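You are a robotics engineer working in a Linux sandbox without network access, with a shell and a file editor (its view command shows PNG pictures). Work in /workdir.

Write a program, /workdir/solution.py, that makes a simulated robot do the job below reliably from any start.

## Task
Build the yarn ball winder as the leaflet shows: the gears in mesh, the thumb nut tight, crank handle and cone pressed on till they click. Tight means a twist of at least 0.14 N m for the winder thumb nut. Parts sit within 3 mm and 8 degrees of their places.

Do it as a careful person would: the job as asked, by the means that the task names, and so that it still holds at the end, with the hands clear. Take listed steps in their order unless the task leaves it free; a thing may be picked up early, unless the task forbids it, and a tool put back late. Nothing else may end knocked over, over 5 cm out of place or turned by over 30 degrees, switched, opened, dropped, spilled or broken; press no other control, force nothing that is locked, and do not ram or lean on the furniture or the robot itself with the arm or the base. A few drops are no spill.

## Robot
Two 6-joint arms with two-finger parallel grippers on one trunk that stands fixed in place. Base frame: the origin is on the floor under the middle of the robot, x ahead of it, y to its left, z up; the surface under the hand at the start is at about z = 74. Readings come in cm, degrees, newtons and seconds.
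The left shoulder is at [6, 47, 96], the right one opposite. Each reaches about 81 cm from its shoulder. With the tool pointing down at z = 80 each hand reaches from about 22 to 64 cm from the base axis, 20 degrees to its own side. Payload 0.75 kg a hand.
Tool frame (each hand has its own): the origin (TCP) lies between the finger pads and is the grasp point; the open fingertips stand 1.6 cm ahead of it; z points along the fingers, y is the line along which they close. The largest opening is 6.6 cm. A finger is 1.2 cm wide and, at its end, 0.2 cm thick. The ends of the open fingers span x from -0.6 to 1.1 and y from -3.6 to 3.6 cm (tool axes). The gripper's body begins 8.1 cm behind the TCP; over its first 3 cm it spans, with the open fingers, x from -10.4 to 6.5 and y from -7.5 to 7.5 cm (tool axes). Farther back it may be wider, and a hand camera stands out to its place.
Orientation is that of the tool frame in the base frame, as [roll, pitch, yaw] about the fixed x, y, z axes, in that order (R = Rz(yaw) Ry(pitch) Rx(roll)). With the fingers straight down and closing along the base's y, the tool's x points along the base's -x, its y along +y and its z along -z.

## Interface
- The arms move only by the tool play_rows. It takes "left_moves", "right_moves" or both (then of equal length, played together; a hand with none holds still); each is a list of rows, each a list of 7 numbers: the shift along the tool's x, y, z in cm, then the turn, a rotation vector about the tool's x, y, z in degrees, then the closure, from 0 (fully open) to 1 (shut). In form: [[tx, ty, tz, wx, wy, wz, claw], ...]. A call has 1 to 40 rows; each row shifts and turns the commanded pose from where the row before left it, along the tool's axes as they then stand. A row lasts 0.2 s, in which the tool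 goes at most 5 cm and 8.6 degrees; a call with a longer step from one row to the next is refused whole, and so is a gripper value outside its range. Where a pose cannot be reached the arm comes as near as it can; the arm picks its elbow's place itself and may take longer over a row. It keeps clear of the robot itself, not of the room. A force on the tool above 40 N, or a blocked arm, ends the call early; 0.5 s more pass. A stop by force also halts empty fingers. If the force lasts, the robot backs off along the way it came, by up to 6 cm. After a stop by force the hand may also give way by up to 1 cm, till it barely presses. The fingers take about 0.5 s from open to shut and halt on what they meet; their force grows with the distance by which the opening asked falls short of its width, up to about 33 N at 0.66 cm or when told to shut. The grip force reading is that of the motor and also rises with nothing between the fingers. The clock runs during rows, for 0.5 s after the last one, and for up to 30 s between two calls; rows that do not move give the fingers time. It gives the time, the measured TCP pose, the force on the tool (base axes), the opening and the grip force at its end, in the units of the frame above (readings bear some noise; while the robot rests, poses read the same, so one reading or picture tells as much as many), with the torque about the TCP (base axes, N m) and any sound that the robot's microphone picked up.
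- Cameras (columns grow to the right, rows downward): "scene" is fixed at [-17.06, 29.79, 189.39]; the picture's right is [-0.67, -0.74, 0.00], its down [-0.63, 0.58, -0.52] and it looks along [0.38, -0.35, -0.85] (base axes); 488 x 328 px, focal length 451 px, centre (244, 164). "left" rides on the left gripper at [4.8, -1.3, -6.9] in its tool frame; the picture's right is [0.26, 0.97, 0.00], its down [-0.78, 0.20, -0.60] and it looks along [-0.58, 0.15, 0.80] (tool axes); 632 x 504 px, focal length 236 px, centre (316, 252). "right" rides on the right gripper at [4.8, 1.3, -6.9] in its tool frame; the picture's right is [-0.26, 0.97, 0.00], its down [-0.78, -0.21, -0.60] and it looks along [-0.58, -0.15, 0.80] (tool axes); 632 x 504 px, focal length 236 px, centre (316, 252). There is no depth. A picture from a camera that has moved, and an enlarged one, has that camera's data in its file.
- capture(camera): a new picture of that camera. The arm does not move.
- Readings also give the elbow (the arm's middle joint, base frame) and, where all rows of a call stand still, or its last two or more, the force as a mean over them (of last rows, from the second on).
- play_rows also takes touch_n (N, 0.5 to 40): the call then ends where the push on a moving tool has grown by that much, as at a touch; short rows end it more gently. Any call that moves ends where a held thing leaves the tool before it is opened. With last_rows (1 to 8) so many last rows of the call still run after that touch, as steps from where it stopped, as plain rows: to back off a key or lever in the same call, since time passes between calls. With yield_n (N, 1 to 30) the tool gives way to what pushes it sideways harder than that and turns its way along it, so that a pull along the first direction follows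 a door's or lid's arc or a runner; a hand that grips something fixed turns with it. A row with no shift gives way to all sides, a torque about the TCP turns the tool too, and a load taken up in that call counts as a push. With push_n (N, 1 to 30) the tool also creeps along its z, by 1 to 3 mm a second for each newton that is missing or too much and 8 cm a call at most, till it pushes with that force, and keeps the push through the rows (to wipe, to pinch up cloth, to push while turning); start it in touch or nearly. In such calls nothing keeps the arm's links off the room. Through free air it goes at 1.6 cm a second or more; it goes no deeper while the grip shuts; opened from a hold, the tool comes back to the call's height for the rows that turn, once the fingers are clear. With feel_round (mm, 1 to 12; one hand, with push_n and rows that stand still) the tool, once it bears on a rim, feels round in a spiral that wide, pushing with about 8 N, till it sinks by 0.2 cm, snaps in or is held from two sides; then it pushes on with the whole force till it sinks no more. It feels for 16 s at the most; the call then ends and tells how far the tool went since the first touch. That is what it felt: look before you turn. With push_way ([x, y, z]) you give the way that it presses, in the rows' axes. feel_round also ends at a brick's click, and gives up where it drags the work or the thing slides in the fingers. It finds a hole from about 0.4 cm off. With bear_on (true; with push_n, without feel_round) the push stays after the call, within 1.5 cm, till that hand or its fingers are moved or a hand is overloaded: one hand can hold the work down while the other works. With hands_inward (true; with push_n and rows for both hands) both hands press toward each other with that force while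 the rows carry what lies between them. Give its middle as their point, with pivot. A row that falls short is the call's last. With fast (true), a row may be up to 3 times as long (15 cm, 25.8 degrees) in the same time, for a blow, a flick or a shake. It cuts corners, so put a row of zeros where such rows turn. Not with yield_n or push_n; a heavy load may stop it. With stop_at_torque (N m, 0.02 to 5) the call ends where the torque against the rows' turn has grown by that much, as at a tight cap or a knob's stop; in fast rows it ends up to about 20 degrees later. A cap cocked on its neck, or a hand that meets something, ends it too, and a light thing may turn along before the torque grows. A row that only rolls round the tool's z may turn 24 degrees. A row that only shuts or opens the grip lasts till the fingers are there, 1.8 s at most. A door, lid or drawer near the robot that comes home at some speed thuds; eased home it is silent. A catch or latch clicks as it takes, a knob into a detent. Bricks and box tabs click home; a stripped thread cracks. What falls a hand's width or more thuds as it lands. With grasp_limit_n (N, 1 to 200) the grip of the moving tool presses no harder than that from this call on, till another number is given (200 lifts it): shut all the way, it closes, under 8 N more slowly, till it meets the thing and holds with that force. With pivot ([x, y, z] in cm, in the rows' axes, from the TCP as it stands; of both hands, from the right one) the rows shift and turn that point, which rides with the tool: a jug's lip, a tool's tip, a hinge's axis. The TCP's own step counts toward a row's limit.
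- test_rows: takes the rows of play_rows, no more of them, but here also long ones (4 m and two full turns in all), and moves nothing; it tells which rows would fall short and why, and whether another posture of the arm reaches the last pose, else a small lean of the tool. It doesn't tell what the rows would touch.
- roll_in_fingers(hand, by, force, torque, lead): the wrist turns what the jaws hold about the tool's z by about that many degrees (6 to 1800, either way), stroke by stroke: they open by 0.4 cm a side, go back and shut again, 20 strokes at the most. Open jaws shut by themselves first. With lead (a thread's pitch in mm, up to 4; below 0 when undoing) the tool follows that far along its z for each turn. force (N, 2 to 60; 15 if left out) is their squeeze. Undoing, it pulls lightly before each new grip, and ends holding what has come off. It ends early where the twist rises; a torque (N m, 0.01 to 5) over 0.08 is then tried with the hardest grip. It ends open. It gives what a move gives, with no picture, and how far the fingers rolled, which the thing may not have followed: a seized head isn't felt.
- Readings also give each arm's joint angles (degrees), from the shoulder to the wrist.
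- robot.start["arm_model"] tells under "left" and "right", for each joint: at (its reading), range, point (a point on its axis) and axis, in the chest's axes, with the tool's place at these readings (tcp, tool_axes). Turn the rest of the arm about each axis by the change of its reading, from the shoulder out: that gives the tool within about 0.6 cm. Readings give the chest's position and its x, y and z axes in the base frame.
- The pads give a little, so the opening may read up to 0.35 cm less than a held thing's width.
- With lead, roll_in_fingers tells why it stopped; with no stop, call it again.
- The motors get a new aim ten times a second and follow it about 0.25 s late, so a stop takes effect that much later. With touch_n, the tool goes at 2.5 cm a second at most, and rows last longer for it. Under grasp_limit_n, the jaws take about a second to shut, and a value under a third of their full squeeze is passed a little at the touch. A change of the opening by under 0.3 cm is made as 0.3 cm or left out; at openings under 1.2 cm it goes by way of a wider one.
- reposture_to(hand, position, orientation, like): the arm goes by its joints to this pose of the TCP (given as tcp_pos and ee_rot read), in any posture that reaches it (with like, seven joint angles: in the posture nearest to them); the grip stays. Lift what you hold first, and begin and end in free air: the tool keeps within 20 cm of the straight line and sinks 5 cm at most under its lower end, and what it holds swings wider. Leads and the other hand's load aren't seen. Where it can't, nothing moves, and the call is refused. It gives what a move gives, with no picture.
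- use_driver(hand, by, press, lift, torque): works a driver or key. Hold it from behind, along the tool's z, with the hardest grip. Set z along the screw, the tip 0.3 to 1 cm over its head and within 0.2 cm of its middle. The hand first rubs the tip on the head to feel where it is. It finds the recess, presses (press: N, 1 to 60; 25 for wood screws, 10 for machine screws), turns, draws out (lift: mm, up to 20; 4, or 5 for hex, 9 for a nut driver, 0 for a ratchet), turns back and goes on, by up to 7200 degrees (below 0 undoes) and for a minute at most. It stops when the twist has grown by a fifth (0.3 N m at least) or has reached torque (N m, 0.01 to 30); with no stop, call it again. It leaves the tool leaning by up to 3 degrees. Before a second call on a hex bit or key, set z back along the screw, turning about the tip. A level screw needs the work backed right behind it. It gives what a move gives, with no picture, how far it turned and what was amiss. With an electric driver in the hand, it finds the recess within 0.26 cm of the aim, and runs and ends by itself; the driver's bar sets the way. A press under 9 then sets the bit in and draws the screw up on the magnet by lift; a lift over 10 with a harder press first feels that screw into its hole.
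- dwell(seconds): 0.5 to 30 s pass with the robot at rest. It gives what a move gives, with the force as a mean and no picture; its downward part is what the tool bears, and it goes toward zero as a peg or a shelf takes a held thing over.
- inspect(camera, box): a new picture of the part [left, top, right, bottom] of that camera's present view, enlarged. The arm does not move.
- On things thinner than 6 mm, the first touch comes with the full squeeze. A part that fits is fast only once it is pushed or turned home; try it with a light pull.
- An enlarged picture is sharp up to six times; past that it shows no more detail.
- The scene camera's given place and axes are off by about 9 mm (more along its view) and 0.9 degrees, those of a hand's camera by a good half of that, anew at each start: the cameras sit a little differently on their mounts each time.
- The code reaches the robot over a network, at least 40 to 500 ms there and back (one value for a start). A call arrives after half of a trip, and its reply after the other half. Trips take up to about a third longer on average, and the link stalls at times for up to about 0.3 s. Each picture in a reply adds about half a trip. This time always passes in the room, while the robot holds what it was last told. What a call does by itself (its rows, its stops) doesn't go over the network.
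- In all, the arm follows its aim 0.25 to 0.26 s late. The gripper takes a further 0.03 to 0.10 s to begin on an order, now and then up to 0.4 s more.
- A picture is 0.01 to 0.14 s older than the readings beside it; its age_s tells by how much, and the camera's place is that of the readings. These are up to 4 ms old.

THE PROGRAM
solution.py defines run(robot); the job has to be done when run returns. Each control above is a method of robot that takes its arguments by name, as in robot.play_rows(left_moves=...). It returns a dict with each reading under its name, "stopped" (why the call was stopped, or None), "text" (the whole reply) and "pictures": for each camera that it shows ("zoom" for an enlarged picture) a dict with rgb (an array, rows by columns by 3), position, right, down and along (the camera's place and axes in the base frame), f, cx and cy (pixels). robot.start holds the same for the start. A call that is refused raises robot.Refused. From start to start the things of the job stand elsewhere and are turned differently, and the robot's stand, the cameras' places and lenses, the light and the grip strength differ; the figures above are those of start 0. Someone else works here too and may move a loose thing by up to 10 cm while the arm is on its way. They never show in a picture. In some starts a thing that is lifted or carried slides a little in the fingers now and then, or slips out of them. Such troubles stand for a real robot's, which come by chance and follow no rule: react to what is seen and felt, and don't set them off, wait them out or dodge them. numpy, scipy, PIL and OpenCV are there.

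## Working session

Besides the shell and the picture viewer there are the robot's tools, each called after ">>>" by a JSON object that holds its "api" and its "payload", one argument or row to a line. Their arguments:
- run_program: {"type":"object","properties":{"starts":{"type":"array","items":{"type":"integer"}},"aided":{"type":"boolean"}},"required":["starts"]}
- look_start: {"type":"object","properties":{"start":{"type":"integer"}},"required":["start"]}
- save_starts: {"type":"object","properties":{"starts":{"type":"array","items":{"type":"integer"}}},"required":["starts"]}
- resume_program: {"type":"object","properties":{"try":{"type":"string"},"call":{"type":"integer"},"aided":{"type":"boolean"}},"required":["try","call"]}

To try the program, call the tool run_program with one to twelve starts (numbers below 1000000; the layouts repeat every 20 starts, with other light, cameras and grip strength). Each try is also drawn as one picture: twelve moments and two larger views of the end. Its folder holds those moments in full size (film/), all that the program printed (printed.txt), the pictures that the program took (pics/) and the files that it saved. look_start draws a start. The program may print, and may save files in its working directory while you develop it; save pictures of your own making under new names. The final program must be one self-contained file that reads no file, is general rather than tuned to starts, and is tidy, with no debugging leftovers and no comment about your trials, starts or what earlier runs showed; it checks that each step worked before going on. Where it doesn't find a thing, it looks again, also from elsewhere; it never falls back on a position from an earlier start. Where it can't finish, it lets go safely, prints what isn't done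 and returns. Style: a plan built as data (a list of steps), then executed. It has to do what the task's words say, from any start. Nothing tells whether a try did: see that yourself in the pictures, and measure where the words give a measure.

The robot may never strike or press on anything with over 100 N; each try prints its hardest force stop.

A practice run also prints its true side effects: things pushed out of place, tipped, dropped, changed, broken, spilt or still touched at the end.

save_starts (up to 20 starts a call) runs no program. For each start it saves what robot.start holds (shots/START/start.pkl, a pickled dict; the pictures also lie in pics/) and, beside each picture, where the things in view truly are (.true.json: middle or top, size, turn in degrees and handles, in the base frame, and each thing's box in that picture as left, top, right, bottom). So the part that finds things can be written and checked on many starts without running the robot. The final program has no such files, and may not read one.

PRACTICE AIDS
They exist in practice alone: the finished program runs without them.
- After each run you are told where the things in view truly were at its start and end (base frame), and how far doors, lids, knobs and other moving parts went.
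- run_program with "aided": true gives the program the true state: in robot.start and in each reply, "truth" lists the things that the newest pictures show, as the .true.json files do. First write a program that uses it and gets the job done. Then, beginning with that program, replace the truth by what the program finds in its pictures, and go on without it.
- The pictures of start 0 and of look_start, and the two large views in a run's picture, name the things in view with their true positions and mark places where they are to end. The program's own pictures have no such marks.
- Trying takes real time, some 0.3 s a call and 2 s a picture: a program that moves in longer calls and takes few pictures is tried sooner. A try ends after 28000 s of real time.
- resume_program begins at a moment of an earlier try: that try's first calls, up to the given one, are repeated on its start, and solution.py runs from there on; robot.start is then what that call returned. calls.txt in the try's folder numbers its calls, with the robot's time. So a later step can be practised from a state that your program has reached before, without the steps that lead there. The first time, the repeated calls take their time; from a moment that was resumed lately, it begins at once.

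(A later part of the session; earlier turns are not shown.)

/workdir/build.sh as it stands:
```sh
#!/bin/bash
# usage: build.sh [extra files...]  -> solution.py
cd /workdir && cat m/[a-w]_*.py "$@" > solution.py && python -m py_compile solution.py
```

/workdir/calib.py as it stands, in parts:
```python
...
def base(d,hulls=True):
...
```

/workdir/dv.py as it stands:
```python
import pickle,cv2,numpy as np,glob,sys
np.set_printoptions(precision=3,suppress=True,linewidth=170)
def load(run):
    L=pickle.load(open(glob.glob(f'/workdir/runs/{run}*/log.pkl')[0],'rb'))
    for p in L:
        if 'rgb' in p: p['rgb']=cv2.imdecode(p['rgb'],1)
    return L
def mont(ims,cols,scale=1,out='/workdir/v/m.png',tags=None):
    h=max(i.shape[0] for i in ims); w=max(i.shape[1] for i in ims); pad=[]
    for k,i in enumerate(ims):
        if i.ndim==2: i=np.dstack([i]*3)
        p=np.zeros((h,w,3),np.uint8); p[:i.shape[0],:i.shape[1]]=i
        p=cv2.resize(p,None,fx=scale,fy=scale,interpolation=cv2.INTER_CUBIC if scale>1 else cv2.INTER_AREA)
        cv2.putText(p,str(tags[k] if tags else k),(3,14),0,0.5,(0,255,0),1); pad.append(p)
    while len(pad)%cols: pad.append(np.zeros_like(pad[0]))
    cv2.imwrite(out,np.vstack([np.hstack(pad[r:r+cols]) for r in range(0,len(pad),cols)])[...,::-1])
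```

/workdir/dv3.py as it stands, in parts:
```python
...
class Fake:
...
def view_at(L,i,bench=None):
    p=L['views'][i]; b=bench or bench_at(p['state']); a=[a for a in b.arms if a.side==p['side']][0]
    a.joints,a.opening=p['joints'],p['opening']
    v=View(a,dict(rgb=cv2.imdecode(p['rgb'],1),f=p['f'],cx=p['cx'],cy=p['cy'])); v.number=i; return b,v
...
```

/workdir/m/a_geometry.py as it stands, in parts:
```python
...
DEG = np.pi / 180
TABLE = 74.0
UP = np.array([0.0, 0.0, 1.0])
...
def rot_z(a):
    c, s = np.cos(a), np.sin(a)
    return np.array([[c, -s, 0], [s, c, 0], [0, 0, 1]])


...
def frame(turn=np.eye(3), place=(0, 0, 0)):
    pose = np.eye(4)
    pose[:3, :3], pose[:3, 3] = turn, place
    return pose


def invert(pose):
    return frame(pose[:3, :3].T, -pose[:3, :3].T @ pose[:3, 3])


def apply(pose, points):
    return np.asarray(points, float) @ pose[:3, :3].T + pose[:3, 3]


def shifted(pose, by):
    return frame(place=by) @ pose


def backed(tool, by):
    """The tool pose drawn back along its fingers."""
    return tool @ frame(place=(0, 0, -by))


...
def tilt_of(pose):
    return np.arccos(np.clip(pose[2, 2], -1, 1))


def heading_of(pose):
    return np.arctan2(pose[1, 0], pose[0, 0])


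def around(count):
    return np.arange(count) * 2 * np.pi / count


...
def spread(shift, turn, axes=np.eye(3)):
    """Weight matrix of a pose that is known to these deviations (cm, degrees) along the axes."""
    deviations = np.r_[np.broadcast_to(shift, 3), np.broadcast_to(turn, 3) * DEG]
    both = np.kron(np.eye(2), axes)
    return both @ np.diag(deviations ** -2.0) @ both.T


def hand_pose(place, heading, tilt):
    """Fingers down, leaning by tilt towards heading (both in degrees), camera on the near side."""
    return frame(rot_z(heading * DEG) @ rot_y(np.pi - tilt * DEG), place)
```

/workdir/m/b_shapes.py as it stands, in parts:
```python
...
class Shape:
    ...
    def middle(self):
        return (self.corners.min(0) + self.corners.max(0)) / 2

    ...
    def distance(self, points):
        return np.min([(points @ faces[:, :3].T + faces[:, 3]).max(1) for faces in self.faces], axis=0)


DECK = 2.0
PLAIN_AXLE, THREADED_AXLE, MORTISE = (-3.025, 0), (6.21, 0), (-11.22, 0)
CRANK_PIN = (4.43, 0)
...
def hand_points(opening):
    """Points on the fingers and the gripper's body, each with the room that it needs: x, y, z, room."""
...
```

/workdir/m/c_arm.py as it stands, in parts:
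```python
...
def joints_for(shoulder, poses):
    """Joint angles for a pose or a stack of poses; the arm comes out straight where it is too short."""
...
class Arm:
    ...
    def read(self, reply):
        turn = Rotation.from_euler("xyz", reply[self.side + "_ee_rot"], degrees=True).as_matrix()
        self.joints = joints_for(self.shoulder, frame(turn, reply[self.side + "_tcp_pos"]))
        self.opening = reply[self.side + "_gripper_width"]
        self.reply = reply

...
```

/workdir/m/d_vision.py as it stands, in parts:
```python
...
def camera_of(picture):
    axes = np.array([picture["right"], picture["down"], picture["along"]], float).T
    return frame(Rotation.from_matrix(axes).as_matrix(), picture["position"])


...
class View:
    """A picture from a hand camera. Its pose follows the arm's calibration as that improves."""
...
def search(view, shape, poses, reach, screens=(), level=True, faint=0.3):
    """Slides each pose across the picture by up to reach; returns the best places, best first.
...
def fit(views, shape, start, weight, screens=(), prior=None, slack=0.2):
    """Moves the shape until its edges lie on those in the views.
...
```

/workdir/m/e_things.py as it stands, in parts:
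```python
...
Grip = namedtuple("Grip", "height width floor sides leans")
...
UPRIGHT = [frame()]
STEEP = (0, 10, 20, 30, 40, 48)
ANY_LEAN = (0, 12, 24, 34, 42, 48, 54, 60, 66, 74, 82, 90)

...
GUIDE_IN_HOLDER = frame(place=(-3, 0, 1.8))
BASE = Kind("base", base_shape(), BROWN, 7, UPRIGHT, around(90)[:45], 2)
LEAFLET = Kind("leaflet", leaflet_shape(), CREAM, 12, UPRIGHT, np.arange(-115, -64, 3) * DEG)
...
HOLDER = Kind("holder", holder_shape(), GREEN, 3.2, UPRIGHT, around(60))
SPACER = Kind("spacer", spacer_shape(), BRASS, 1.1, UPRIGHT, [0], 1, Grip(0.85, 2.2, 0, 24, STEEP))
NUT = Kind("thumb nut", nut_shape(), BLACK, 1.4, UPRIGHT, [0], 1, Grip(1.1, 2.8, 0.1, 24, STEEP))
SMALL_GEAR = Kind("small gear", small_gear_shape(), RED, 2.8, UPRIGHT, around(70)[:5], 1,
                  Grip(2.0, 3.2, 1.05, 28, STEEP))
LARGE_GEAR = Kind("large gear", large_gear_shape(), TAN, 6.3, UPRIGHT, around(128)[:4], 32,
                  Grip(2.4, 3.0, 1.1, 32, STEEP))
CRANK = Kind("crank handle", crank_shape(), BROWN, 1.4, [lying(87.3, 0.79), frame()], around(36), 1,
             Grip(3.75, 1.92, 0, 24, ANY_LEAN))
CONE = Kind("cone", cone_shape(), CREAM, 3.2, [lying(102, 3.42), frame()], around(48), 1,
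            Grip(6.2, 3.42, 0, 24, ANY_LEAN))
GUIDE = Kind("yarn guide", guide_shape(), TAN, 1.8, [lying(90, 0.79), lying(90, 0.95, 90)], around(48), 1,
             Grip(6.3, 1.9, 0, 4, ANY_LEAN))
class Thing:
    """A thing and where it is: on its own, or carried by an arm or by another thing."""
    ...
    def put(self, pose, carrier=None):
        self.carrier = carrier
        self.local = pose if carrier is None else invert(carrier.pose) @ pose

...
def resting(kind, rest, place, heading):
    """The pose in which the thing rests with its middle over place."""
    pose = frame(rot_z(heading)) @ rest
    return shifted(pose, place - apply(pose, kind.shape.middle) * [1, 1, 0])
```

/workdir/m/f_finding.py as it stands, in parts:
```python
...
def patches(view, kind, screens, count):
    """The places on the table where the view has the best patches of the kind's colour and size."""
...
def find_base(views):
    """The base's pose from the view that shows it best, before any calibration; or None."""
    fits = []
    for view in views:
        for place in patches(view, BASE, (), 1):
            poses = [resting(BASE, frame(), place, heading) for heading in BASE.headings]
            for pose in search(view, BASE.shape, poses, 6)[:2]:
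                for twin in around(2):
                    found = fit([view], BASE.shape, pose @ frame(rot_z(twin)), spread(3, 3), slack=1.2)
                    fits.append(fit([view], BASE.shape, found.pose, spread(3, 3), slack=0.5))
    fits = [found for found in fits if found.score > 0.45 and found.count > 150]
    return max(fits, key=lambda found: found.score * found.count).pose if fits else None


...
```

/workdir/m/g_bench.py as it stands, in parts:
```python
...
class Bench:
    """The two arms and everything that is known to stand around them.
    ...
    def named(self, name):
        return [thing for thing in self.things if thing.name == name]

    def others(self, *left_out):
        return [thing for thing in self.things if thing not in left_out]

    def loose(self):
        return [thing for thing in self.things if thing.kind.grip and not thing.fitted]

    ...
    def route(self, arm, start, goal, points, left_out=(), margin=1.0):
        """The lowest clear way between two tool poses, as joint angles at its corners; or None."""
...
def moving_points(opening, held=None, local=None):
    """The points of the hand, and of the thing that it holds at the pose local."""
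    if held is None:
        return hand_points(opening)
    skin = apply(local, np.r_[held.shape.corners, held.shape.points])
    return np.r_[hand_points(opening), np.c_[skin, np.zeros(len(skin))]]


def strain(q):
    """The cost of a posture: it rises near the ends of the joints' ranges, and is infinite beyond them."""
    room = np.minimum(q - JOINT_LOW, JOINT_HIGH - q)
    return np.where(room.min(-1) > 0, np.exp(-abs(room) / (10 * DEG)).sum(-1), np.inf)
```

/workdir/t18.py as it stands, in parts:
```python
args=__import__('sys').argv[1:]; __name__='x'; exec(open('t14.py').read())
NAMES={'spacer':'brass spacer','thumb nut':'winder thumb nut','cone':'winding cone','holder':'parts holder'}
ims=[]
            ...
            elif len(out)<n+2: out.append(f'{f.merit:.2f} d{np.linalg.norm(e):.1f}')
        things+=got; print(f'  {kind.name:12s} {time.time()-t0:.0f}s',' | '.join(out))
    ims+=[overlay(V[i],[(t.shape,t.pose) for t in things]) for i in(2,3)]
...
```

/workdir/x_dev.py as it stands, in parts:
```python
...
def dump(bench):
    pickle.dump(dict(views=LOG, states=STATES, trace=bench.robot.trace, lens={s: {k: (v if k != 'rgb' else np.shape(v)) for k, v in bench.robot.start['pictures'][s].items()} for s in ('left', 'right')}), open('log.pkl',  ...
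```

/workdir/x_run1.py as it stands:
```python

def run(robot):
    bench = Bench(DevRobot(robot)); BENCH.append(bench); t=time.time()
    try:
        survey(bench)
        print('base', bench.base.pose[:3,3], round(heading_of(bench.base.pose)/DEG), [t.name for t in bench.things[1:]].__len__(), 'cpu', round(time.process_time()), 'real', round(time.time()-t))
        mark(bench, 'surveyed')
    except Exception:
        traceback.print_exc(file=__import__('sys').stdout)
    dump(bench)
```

View /workdir/v/m.png

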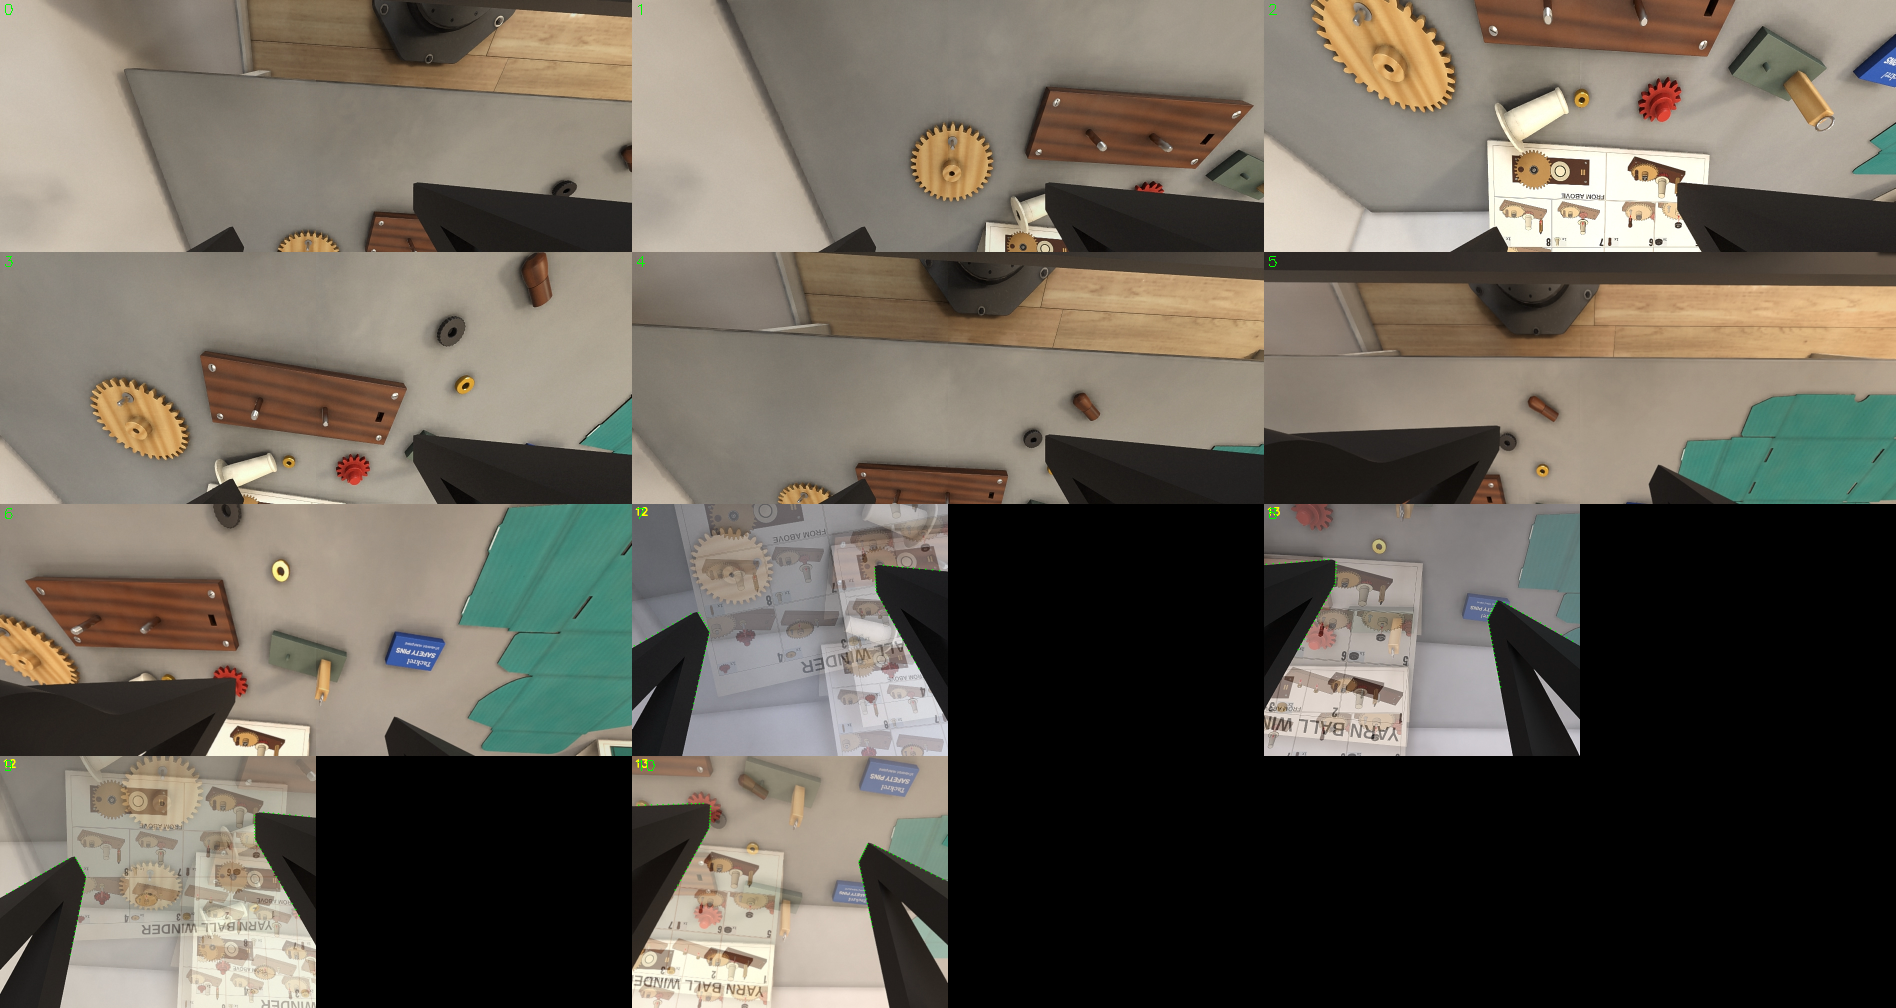

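```bash
cd /workdir && python - <<'E'
p='m/f_finding.py'; s=open(p).read()
s=s.replace('''        for place in patches(view, BASE, (), 1):
            poses = [resting(BASE, frame(), place, heading) for heading in BASE.headings]
            for pose in search(view, BASE.shape, poses, 6)[:2]:
                for twin in around(2):
                    found = fit([view], BASE.shape, pose @ frame(rot_z(twin)), spread(3, 3), slack=1.2)
                    fits.append(fit([view], BASE.shape, found.pose, spread(3, 3), slack=0.5))
''','''        for place in patches(view, BASE, (), 2):
            poses = [resting(BASE, frame(), place, heading) for heading in BASE.headings]
            for pose in search(view, BASE.shape, poses, 6)[:1]:
                along = [pose @ frame(rot_z(twin), (x, 0, 0)) for twin in around(2) for x in range(-9, 10, 3)]
                for start in search(view, BASE.shape, along, 3)[:4]:
                    found = fit([view], BASE.shape, start, spread(3, 3), slack=1.2)
                    fits.append(fit([view], BASE.shape, found.pose, spread(3, 3), slack=0.5))
''')
open(p,'w').write(s)
p='m/e_things.py'; s=open(p).read()
s=s.replace("Grip(0.85, 2.2, 0, 24, STEEP)","Grip(1.0, 2.2, 0, 24, STEEP)").replace("Grip(1.1, 2.8, 0.1, 24, STEEP)","Grip(1.2, 2.8, 0.1, 24, STEEP)").replace("Grip(2.0, 3.2, 1.05, 28, STEEP)","Grip(2.15, 3.2, 1.0, 28, STEEP)").replace("Grip(2.4, 3.0, 1.1, 32, STEEP)","Grip(2.4, 3.0, 1.05, 32, STEEP)")
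s=s.replace("STEEP = (0, 10, 20, 30, 40, 48)","STEEP = (0, 8, 16, 24, 32, 40, 46)")
s=s.replace("ANY_LEAN = (0, 12, 24, 34, 42, 48, 54, 60, 66, 74, 82, 90)","ANY_LEAN = STEEP + (52, 58, 66, 74, 82, 90, 100, 110, 120)")
open(p,'w').write(s)
E
cat > m/i_planning.py <<'E'


# ---------------------------------------------------------------- planning a move

# host: what the part sits on. place: where, in the host's frame. depth: how far it slides on.
# turns: gives the turns about its axis that the part may have there. lean: the greatest lean of the hand there.
Seat = namedtuple("Seat", "host place depth turns lean", defaults=(90,))

# grasp: the tool's pose in the part's frame. goal: the pose that the part is to have.
Move = namedtuple("Move", "arm grasp goal cost")

STAND_OFFS = (8.0, 3.0)
HOVER = 0.7
FINGER_GAP = 1.3
PAD_MIDDLE = 0.15
DETOUR_COST = 1.5


def any_turn(bench):
    return around(24)


def either_way(bench):
    return around(2)


def pin_outwards(bench):
    """The large gear's turns that keep its pin away from the small gear."""
    return np.arange(-105, 106, 7.5) * DEG


def in_mesh(bench):
    """The small gear's turns at which its teeth fall between those of the large gear."""
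    large = heading_of(invert(bench.base.pose) @ bench.named(LARGE_GEAR.name)[0].pose)
    return (np.pi - 32 * large) / 14 + around(14)


def seated_poses(bench, seat):
    host = bench.named(seat.host.name)[0]
    place = apply(host.pose, seat.place)
    return np.array([frame(bench.base.pose[:3, :3] @ rot_z(turn), place) for turn in seat.turns(bench)])


def grasps_of(part):
    """The tool's poses in the part's frame, with the fingertips as deep as the part and its support allow."""
    def depth(height, turn):
        return (height - 0.17 - 0.75 * abs(turn[2, 0])) / max(-turn[2, 2], 0.01)

    grip, grasps = part.kind.grip, []
    aim = np.array([0, 0, grip.height])
    above_support = apply(part.pose, aim)[2] - apply(part.pose, part.shape.corners)[:, 2].min()
    for side in around(grip.sides):
        for lean in np.union1d(grip.leans, np.negative(grip.leans)):
            own = hand_pose(aim, side / DEG, lean)
            turn = (part.pose @ own)[:3, :3]
            deep = min(depth(grip.height - grip.floor, own), depth(above_support, turn), 1.6)
            if deep > 0.35 and abs(turn[2, 1]) < 0.1 and turn[2, 2] < 0.1:
                grasps.append(own @ frame(place=(-PAD_MIDDLE, 0, deep - 1.6)))
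    return np.array(grasps).reshape(-1, 4, 4)


def lean_of(tools):
    return np.arccos(np.clip(-tools[..., 2, 2], -1, 1)) / DEG


def lift_of(part):
    """How far the part has to rise before it is free."""
    return 2.6 if part.kind is GUIDE else 1.2


def stations_cost(arm, stations):
    """The strain of working through the stations, and the joint angles at the first."""
    joints = [joints_for(arm.shoulder, tools) - arm.errors[:6] for tools in stations]
    smooth = np.max([abs(q - joints[0]).max(-1) for q in joints], axis=0) < 45 * DEG
    return np.where(smooth, np.max([strain(q) for q in joints], axis=0), np.inf), joints[0]


def crowding(bench, stations, points, left_out=()):
    """The cost of little room around the hand; infinite if it would touch something."""
    room = np.min([bench.room(tools, points, left_out) for tools in stations], axis=0)
    return np.where(room > 0, np.maximum(0.4 - room, 0), np.inf)


def best_move(bench, part, goals, rise, penalties=0.0, lean=90, easy_lean=25):
    """The cheapest way to take the part and bring it down by rise into one of the goals; or None."""
    points, grasps = hand_points(part.kind.grip.width + FINGER_GAP), grasps_of(part)
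    options = []
    for arm in bench.arms if len(grasps) and len(goals) else ():
        picks = part.pose @ grasps
        stations = [picks, shifted(picks, UP * lift_of(part))] + [backed(picks, by) for by in STAND_OFFS]
        pick_cost, pick_joints = stations_cost(arm, stations)
        usable = np.flatnonzero(np.isfinite(pick_cost))
        if len(usable):
            pick_cost[usable] += crowding(bench, [tools[usable] for tools in stations], points)
        for g in np.flatnonzero(np.isfinite(pick_cost)):
            tools = goals @ grasps[g]
            cost, joints = stations_cost(arm, [tools, shifted(tools, UP * (rise + HOVER)), backed(tools, 4)])
            cost += penalties + np.where(lean_of(tools) < lean + 1, (lean_of(tools) / easy_lean) ** 2, np.inf)
            cost += 0.7 * pick_cost[g] + (lean_of(picks[g]) / 60) ** 2 + 0.03 * abs(joints - pick_joints[g]).sum(-1)
            options += [Move(arm, grasps[g], goals[k], cost[k]) for k in np.argsort(cost)[:40] if np.isfinite(cost[k])]
    best = None
    for move in sorted(options, key=lambda option: option.cost)[:600]:
        if best and move.cost >= best.cost:
            break
        tool = move.goal @ move.grasp
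        hover = shifted(tool, UP * (rise + HOVER))
        cost = move.cost + crowding(bench, [np.array([tool, hover, backed(tool, 4)])], points, [part]).max()
        if np.isfinite(cost) and (best is None or cost < best.cost):
            load = moving_points(part.kind.grip.width, part, invert(move.grasp))
            if bench.route(move.arm, shifted(part.pose @ move.grasp, UP * lift_of(part)), hover, load, [part]):
                best = move._replace(cost=cost)
    return best


def resting_places(bench, part):
    """Free places on the table where the right hand, which does the fitting, takes a part with ease."""
    kind, shoulder = part.kind, bench.arms[0].shoulder
    places = np.array([[x, y, TABLE] for x in np.arange(26, 62, 2.5) for y in np.arange(-52, 12, 2.5)])
    gaps = np.min([thing.shape.distance(apply(invert(thing.pose), places + UP * height))
                   for thing in bench.others(part) for height in (0.5, 4)], axis=0) - kind.shape.radius
    costs = (np.maximum(abs(np.linalg.norm((places - shoulder)[:, :2], axis=1) - 43) - 5, 0) / 8) ** 2
    costs += 0.3 * np.maximum(5 - gaps, 0) + 0.012 * np.linalg.norm(places - part.middle, axis=1)
    goals, penalties = [], []
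    for index in [index for index in np.argsort(costs) if gaps[index] > 2][:60:2]:
        outwards = np.arctan2(*(places[index] - shoulder)[1::-1])
        for rest in kind.rests:
            for heading in around(12):
                goals.append(resting(kind, rest, places[index], heading))
                awkward = 2.5 + np.cos(heading - outwards) if tilt_of(rest) > 45 * DEG else 0
                penalties.append(costs[index] + awkward)
    return np.array(goals), np.array(penalties)


def move_aside(bench, part):
    goals, penalties = resting_places(bench, part)
    return best_move(bench, part, goals, 0.6, penalties, easy_lean=60)


def next_move(bench, part, seat):
    """The next move towards the seat, and whether it gets there or is a halt on the table."""
    def to_seat():
        return best_move(bench, part, seated_poses(bench, seat), seat.depth, lean=seat.lean)

    direct = to_seat()
    if direct and direct.cost < DETOUR_COST + 0.5:
        return direct, True
    aside = move_aside(bench, part)
    if direct and aside:
        pose = part.pose
        part.put(aside.goal)
        later = to_seat()
        part.put(pose)
        if later and later.cost + DETOUR_COST < direct.cost:
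            return aside, False
    return (direct, True) if direct else (aside, False)
E
cat > m/w_plan.py <<'E'


# ---------------------------------------------------------------- the plan

SEATS = [
    (SPACER, Seat(BASE, (*PLAIN_AXLE, DECK), 4.17, any_turn)),
    (SPACER, Seat(BASE, (*THREADED_AXLE, DECK), 5.1, any_turn)),
    (LARGE_GEAR, Seat(BASE, (*THREADED_AXLE, DECK + 1), 4.1, pin_outwards)),
    (SMALL_GEAR, Seat(BASE, (*PLAIN_AXLE, DECK + 1), 3.17, in_mesh)),
    (NUT, Seat(BASE, (*THREADED_AXLE, DECK + 3.75), 1.35, any_turn, 0)),
    (CRANK, Seat(LARGE_GEAR, (*CRANK_PIN, 1.2), 2.2, any_turn)),
    (CONE, Seat(SMALL_GEAR, (0, 0, 2.15), 1.85, any_turn)),
    (GUIDE, Seat(BASE, (*MORTISE, DECK), 1.6, either_way)),
]
E
cat > t20.py <<'E'
# world states for all 20 layouts from the saved scene pictures + truth
__name__='x'; exec(open('/workdir/dv3.py').read())
import json
class A:
    joints=np.zeros(6); opening=6.6; errors=None
    def __init__(s,cam): s.cam=cam
    def tool_at(s,q,e): return frame(place=(0,0,500))
    def mount(s,e): return frame(place=(0,0,-500))@s.cam
W={}; ims=[]
for s in range(20):
    st=pickle.load(open(f'shots/{s}/start.pkl','rb')); V=[]
    for c in('scene','left','right'):
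        p=dict(st['pictures'][c]); k=3 if c=='scene' else 1
        p['rgb']=cv2.resize(np.asarray(p['rgb']),None,fx=k,fy=k,interpolation=cv2.INTER_CUBIC)
        for key in('f','cx','cy'): p[key]*=k
        V.append(View(A(camera_of(p)),p))
    fits=[]
    for v in V:
        poses=[resting(BASE,frame(),(x,y,TABLE),h*DEG) for x in(38,43,48,53) for y in(-11,-16) for h in(-94,-90,-86)]
        for q in search(v,BASE.shape,poses,5)[:3]: fits.append(fit([v],BASE.shape,q,spread((3,3,.1),(.5,.5,3)),slack=.8))
    f=max(fits,key=lambda f:f.score*f.count,default=None)
    T={}
    for c in('scene','left','right'):
        for t in json.load(open(f'shots/{s}/pics/000_{c}.true.json'))['things']:
            if 'size' in t: T[(t['name'],tuple(t['centre']))]=t
    print(s,f.pose[:2,3].round(1),round(heading_of(f.pose)/DEG),round(f.score,2),f.count)
    W[s]=(f.pose,list(T.values()))
pickle.dump(W,open('worlds.pkl','wb'))
E
python t20.py; python - <<'E'
__name__='x'; exec(open('/workdir/dv3.py').read())
L=load('011_start1'); V=[view_at(L,i)[1] for i in range(12)]; V=[v for v in V if v.rgb.shape[1]>700]
t=time.time(); print(find_base(V)[:3,3],time.time()-t); print([None if find_base([v]) is None else 1 for v in V])
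E
```

```text
[ 47.787 -10.757  75.879] 3.4314279556274414
[None, 1, None, 1, None, None, 1]Traceback (most recent call last):
  File "/workdir/t20.py", line 16, in <module>
    V.append(View(A(camera_of(p)),p))
             ~~~~^^^^^^^^^^^^^^^^^^^
  File "<string>", line 1374, in _view_init
AttributeError: 'A' object has no attribute 'robot'
```

```bash
cd /workdir && sed -i 's/    joints=np.zeros(6); opening=6.6; errors=None/    joints=np.zeros(6); opening=6.6; errors=None; robot=None/' t20.py && python t20.py
```

```text
0 [ 38.2 -12.8] -89 0.54 242
1 [ 45.9 -11.8] -93 0.53 233
2 [ 41.  -19.1] -90 0.64 240
3 [ 48.8 -11. ] -88 0.54 242
4 [ 47.3 -15.8] -91 0.44 234
5 [ 53.8 -12.3] -89 0.56 234
6 [ 41.  -13.9] -87 0.52 239
7 [ 45.4 -10.4] -90 0.57 240
8 [ 42.9 -16.2] -94 0.57 234
9 [ 47.6 -13.3] -89 0.54 233
10 [ 39.3 -16.6] -91 0.79 242
11 [ 42.3 -21.2] -88 0.38 242
12 [ 46.6 -20.8] -88 0.57 233
13 [ 48.  -12.1] -89 0.79 240
14 [ 50.  -13.5] -89 0.55 234
15 [ 37.4 -13.4] -90 0.68 242
16 [ 44.2 -16.9] -95 0.53 239
17 [ 54.9 -12.2] -89 0.39 234
18 [ 43.1 -14.4] -91 0.57 242
19 [ 43.  -11.2] -88 0.64 240
```

```bash
cd /workdir && cat > t21.py <<'E'
# offline planning test
args=__import__('sys').argv[1:]; __name__='x'; exec(open('/workdir/dv3.py').read())
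W=pickle.load(open('worlds.pkl','rb'))
KN={'brass spacer':SPACER,'winder thumb nut':NUT,'winding cone':CONE,'crank handle':CRANK,'large gear':LARGE_GEAR,'small gear':SMALL_GEAR}
def overlap(b,t): return min([o.shape.distance(apply(invert(o.pose)@t.pose,np.r_[t.shape.corners,t.shape.points])).min() for o in b.others(t)])
def world(s,seed=0):
    rng=np.random.default_rng(s+100*seed); b=Bench(Fake()); b.floor=TABLE-.3; pose,T=W[s]
    b.base=Thing(BASE,frame(rot_z(heading_of(pose)),np.r_[pose[:2,3],TABLE])); b.things.append(b.base)
    lf=[t for t in T if t['name']=='leaflet' and t['centre'][1]<20]
    b.things.append(Thing(LEAFLET,frame(rot_z(lf[0]['yaw']*DEG),(*lf[0]['centre'][:2],TABLE)) if lf else frame(rot_z(-90*DEG),(pose[0,3]+29,-10,TABLE))))
    if s==2: T=T+[dict(name='crank handle',centre=[19.4,-2.6,74.9],yaw=0)]
    for t in sorted(T,key=lambda t:t['name'] in('winding cone','crank handle')):
        c=np.array([*t['centre'][:2],TABLE])
        if t['name']=='parts holder':
            h=Thing(HOLDER,frame(rot_z(t['yaw']*DEG),c)); b.things+=[h,Thing(GUIDE,h.pose@GUIDE_IN_HOLDER)]
        elif t['name'] in KN:
            k=KN[t['name']]; best=None
            if k is CRANK and t['centre'][2]>76.5: c[2]+=2
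            for _ in range(12):
                th=Thing(k,resting(k,k.rests[0],c,rng.uniform(0,6.3))); o=overlap(b,th)
                if best is None or o>best[0]: best=(o,th)
                if o>.3: break
            b.things.append(best[1])
    b.home=b.base.pose
    return b
if args:
  for s in eval(args[0]):
    b=world(s,int(args[1]) if len(args)>1 else 0); out=[]; t0=time.time()
    cr=b.named(CRANK.name)[0]
    if cr.middle[2]>76 or s==9:
        m=move_aside(b,cr); out.append('clear'+('!' if m is None else '')); 
        if m: cr.put(m.goal)
    for kind,seat in SEATS:
        o=kind.name[:6]+':'
        for k in range(4):
            ms=[(next_move(b,p,seat),p) for p in b.loose() if p.kind is kind]
            ms=[m for m in ms if m[0][0]]
            if not ms: o+='FAIL'; p=[p for p in b.loose() if p.kind is kind][0]; p.put(seated_poses(b,seat)[0]); p.fitted=True; break
            (m,last),p=min(ms,key=lambda m:m[0][0].cost+3*(not m[0][1]))
            o+=f"{m.arm.side[0].upper()}{lean_of(p.pose@m.grasp):.0f}/{lean_of(m.goal@m.grasp):.0f}"+(f"({m.cost:.1f})" if last else '^' if tilt_of(m.goal)<1 else '_')
            p.put(m.goal)
            if last: p.fitted=True; break
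        out.append(o)
    print(s,' '.join(out),f'{time.time()-t0:.0f}s',flush=True)
E
(python t21.py "range(0,20,2)" > /tmp/a.txt 2>&1 &) ; timeout 550 python t21.py "range(1,20,2)"; sleep 5; cat /tmp/a.txt
```

```text
1 spacer:L0/0^R0/0(0.9) spacer:FAIL large :R0/0(0.4) small :R40/40^R0/0(0.6) thumb :L8/8^R0/0(0.2) crank :L3/3_R3/3_R3/3_R3/3_ cone:FAIL yarn g:L16/16(1.6) 13s
3 spacer:R8/8(1.2) spacer:R16/16(1.4) large :R0/0(0.4) small :R24/24(1.9) thumb :R0/0(0.4) crank :FAIL cone:R20/82(11.6) yarn g:L16/16(1.6) 5s
5 spacer:R16/16(1.4) spacer:FAIL large :R8/8(0.6) small :FAIL thumb :R0/0(1.0) crank :R41/46^R0/0(0.2) cone:R50/52(5.7) yarn g:L40/40(4.3) 121s
7 spacer:R8/8(0.9) spacer:FAIL large :R0/0(0.9) small :L8/8^R8/8(0.6) thumb :R0/0(0.2) crank :FAIL cone:R50/52(6.2) yarn g:L16/16(1.3) 55s
9 clear! spacer:L24/24^R0/0(0.8) spacer:FAIL large :R0/0(0.4) small :R8/8(0.6) thumb :R0/0(0.7) crank :FAIL cone:R50/52(6.0) yarn g:L24/24(2.5) 11s
11 clear! spacer:R0/0(0.6) spacer:R0/0^R8/8^R8/8^R8/8^ large :R0/0(0.4) small :R0/0(0.6) thumb :R0/0(0.3) crank :FAIL cone:R8/8_R44/58(6.9) yarn g:L32/32(2.9) 96s
13 spacer:R8/8(0.9) spacer:R0/0(0.7) large :R0/0(0.4) small :R8/8(0.7) thumb :R0/0(0.2) crank :R3/3_R35/52(5.6) cone:R8/8_R44/58(7.0) yarn g:L24/24(2.1) 10s
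15 spacer:R8/8(1.0) spacer:L16/16^R0/0(0.6) large :R0/0(0.3) small :R0/0(0.4) thumb :R16/16^R0/0(0.1) crank :L35/52^R0/0(0.2) cone:FAIL yarn g:L16/16(1.0) 12s
0 clear spacer:R8/8(0.9) spacer:R16/16(1.6) large :R0/0(0.4) small :R16/16(1.2) thumb :R16/16^R0/0(0.1) crank :R41/46(4.5) cone:R2/2_R44/58(6.7) yarn g:L8/8(0.5) 10s
2 spacer:R8/8(0.9) spacer:FAIL large :R0/0(0.4) small :L16/16^R0/0(0.3) thumb :R0/0(0.3) crank :FAIL cone:R44/58(6.7) yarn g:L24/24(1.9) 11s
4 spacer:R0/0(0.7) spacer:R40/40^R0/0(0.6) large :R0/0(0.3) small :R0/0(0.6) thumb :R24/24^R0/0(0.1) crank :R21/66(7.6) cone:R28/74(9.9) yarn g:L32/32(2.8) 13s
6 spacer:R0/0(0.8) spacer:L0/0^R0/0(0.6) large :R0/0(0.3) small :R8/8(1.0) thumb :R24/24^R0/0(0.1) crank :FAIL cone:R36/66^R0/0(0.1) yarn g:L16/16(0.9) 14s
8 spacer:R0/0(0.7) spacer:R8/8(1.0) large :R0/0(0.4) small :R8/8(0.8) thumb :R8/8^R0/0(0.1) crank :L29/58(7.7) cone:R8/8_R12/90(14.2) yarn g:L24/24(2.6) 33s
10 spacer:R0/0(0.6) spacer:R8/8(0.8) large :R0/0(0.3) small :R0/0(0.4) thumb :R0/0(0.1) crank :FAIL cone:FAIL yarn g:L16/16(1.4) 7s
12 spacer:R0/0(0.6) spacer:R0/0(0.8) large :R0/0(0.5) small :R32/32^R0/0(0.4) thumb :R0/0(0.1) crank :R13/13_R3/3_R3/3_R3/3_ cone:R28/74(9.5) yarn g:FAIL 13s
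14 spacer:L16/16^R8/8(0.9) spacer:L32/32^R0/0(0.7) large :R0/0(0.4) small :R8/8(0.7) thumb :R0/0(1.0) crank :R41/46^R0/0(0.2) cone:R36/66^R8/8(0.4) yarn g:L32/32(2.7) 20s
16 spacer:R0/0(0.8) spacer:R16/16(1.1) large :R0/0(0.3) small :R0/0(0.5) thumb :R0/0(0.1) crank :R13/74(9.4) cone:R8/8_R12/90(14.3) yarn g:L32/32(2.8) 12s
18 spacer:R0/0(0.8) spacer:R24/24(2.0) large :R0/0(0.3) small :L8/8^R0/0(0.4) thumb :R0/0(0.1) crank :R5/5_R41/46(4.5) cone:R2/2_R44/58(6.7) yarn g:L16/16(1.2) 20sTraceback (most recent call last):
  File "/workdir/t21.py", line 38, in <module>
    if not ms: o+='FAIL'; p=[p for p in b.loose() if p.kind is kind][0]; p.put(seated_poses(b,seat)[0]); p.fitted=True; break
                            ~~~~~~~~~~~~~~~~~~~~~~~~~~~~~~~~~~~~~~~~^^^
IndexError: list index out of range
```

```bash
cd /workdir && cat > t22.py <<'E'
import sys; sys.argv=sys.argv[:1]; exec(open('/workdir/t21.py').read())
def blocker(b,tools,points,left=()):
    best=(9,'')
    keep=b.things
    for t in [None]+b.others(*left):
        b.things=[] if t is None else [t]; r=b.room(tools,points).min()
        if r<best[0]-1e-6: best=(round(float(r),2),t.name if t else 'floor/wall')
    b.things=keep; return best
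def why(b,part,top=8):
    pts=hand_points(part.kind.grip.width+FINGER_GAP); G=grasps_of(part); print(part.name,part.middle,'heading',round(heading_of(part.pose)/DEG),'grasps',len(G))
    for arm in b.arms:
        picks=part.pose@G
        if not len(G): return
        st=[picks,shifted(picks,UP*lift_of(part))]+[backed(picks,by) for by in STAND_OFFS]
        c,_=stations_cost(arm,st); ok=np.flatnonzero(np.isfinite(c)); print(' ',arm.side,'reachable',len(ok))
        R=[(blocker(b,np.array([s[g] for s in st]),pts),round(lean_of(picks[g])),round(lean_of(G[g]))) for g in ok[:200]]
        print('    ',sorted(R,reverse=True)[:top])
if __name__=='x':
  for s,n,i in((3,'crank handle',0),(10,'crank handle',0),(10,'cone',0),(1,'spacer',1),(1,'cone',0),(5,'spacer',1),(5,'small gear',0),(7,'spacer',1),(11,'crank handle',0),(12,'yarn guide',0),(15,'cone',0),(9,'spacer',1)):
    b=world(s); print('==',s); why(b,b.named(n)[i],4)
E
python t22.py
```

```text
== 3
crank handle [54.2    1.9   74.905] heading 103 grasps 26
  right reachable 0
     []
  left reachable 8
     [((-0.67, 'base'), 41, 46), ((-0.67, 'base'), 41, 46), ((-0.68, 'base'), 47, 40), ((-0.68, 'base'), 35, 52)]
== 10
crank handle [48.3   -3.2   74.905] heading -56 grasps 26
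  right reachable 0
     []
  left reachable 2
     [((-0.86, 'yarn guide'), 33, 120), ((-1.01, 'yarn guide'), 33, 120)]
== 10
cone [ 23.8   -25.4    76.495] heading -26 grasps 30
  right reachable 25
     [((-0.09, 'cone'), 18, 120), ((-0.38, "robot's deck"), 18, 120), ((-0.96, "robot's deck"), 8, 110), ((-1.07, "robot's deck"), 8, 110)]
  left reachable 0
     []
== 1
spacer [ 59.5 -14.1  74.5] heading -17 grasps 312
  right reachable 69
     [((-0.34, 'cone'), 40, 40), ((-0.4, 'cone'), 32, 32), ((-0.5, 'cone'), 24, 24), ((-0.53, 'base'), 32, 32)]
  left reachable 0
     []
== 1
cone [ 60.8   -20.8    76.495] heading 92 grasps 30
  right reachable 12
     [((-0.6, 'leaflet'), 12, 90), ((-0.63, 'leaflet'), 12, 90), ((-0.89, 'leaflet'), 20, 82), ((-0.93, 'leaflet'), 20, 82)]
  left reachable 0
     []
== 5
spacer [ 44.7 -12.2  74.5] heading -68 grasps 312
  right reachable 219
     [((0.34, 'spacer'), 24, 24), ((0.34, 'spacer'), 24, 24), ((0.34, 'spacer'), 24, 24), ((0.33, 'spacer'), 24, 24)]
  left reachable 6
     [((0.26, 'spacer'), 46, 46), ((0.21, 'spacer'), 40, 40), ((0.21, 'crank handle'), 46, 46), ((-0.54, 'cone'), 46, 46)]
== 5
small gear [68.  -9.3 76. ] heading 103 grasps 364
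  right reachable 0
     []
  left reachable 0
     []
== 7
spacer [42.2  3.4 74.5] heading -72 grasps 312
  right reachable 70
     [((-0.43, 'base'), 24, 24), ((-0.44, 'base'), 16, 16), ((-0.5, 'base'), 24, 24), ((-0.61, 'base'), 32, 32)]
  left reachable 177
     [((-0.06, 'base'), 40, 40), ((-0.09, 'base'), 16, 16), ((-0.1, 'base'), 32, 32), ((-0.1, 'base'), 32, 32)]
== 11
crank handle [ 41.3   -26.5    76.905] heading 25 grasps 26
  right reachable 8
     [((-0.04, 'base'), 13, 74), ((-0.08, 'base'), 21, 66), ((-0.11, 'base'), 29, 58), ((-0.13, 'base'), 3, 90)]
  left reachable 0
     []
== 12
yarn guide [52.434  7.616 80.   ] heading -123 grasps 100
  right reachable 11
     [((0.56, 'yarn guide'), 74, 74), ((0.54, 'yarn guide'), 66, 66), ((0.52, 'yarn guide'), 52, 52), ((0.52, 'yarn guide'), 52, 52)]
  left reachable 13
     [((0.73, 'yarn guide'), 66, 66), ((0.73, 'yarn guide'), 58, 58), ((0.73, 'yarn guide'), 58, 58), ((0.73, 'yarn guide'), 40, 40)]
== 15
cone [ 46.2   -20.8    76.495] heading 79 grasps 30
  right reachable 29
     [((0.45, 'base'), 18, 120), ((0.41, 'base'), 8, 110), ((0.39, 'cone'), 8, 110), ((0.28, 'base'), 2, 100)]
  left reachable 0
     []
== 9
spacer [41.6 -5.  74.5] heading -49 grasps 312
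  right reachable 197
     [((-0.31, 'base'), 46, 46), ((-0.34, 'crank handle'), 46, 46), ((-0.35, 'base'), 40, 40), ((-0.35, 'base'), 40, 40)]
  left reachable 68
     [((-0.48, 'crank handle'), 40, 40), ((-0.48, 'crank handle'), 40, 40), ((-0.48, 'crank handle'), 32, 32), ((-0.48, 'crank handle'), 32, 32)]
```

```bash
cd /workdir && python - <<'E'
import pickle
st=pickle.load(open('shots/0/start.pkl','rb'))
m=st['arm_model']['right']; print({k:(v if not isinstance(v,list) else [(j.get('at'),j.get('range')) if isinstance(j,dict) else j for j in v]) for k,v in m.items()})
E
./build.sh x_dev.py x_run1.py
```

```text
{'at': [50.33, 7.5, 0.0, 75.03, -0.08, 98.31, 50.06], 'range': [[-175.0, 175.0], [-104.0, 70.0], [0.0, 0.0], [2.0, 178.0], [-175.0, 175.0], [-105.0, 126.0], [-175.0, 175.0]], 'point': [[6.0, -47.0, -4.81], [6.0, -47.0, 0.0], [6.0, -47.0, 0.0], [12.27, -39.44, 28.97], [24.93, -24.18, 31.56], [31.26, -16.55, 32.86], [31.17, -16.67, 22.39]], 'axis': [[0.0, 0.0, 1.0], [-0.7697, 0.6384, 0.0], [0.0, 0.0, 0.0], [-0.7697, 0.6384, 0.0], [0.633, 0.7632, 0.1299], [-0.7696, 0.6385, -0.0013], [-0.0083, -0.0121, -0.9999]], 'slides': [False, False, False, False, False, False, False], 'tcp': [31.1, -16.79, 12.89], 'tool_axes': [[-1.0, -0.0037, 0.0076], [-0.0037, 0.9999, -0.0121], [-0.0075, -0.0121, -0.9999]]}
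```

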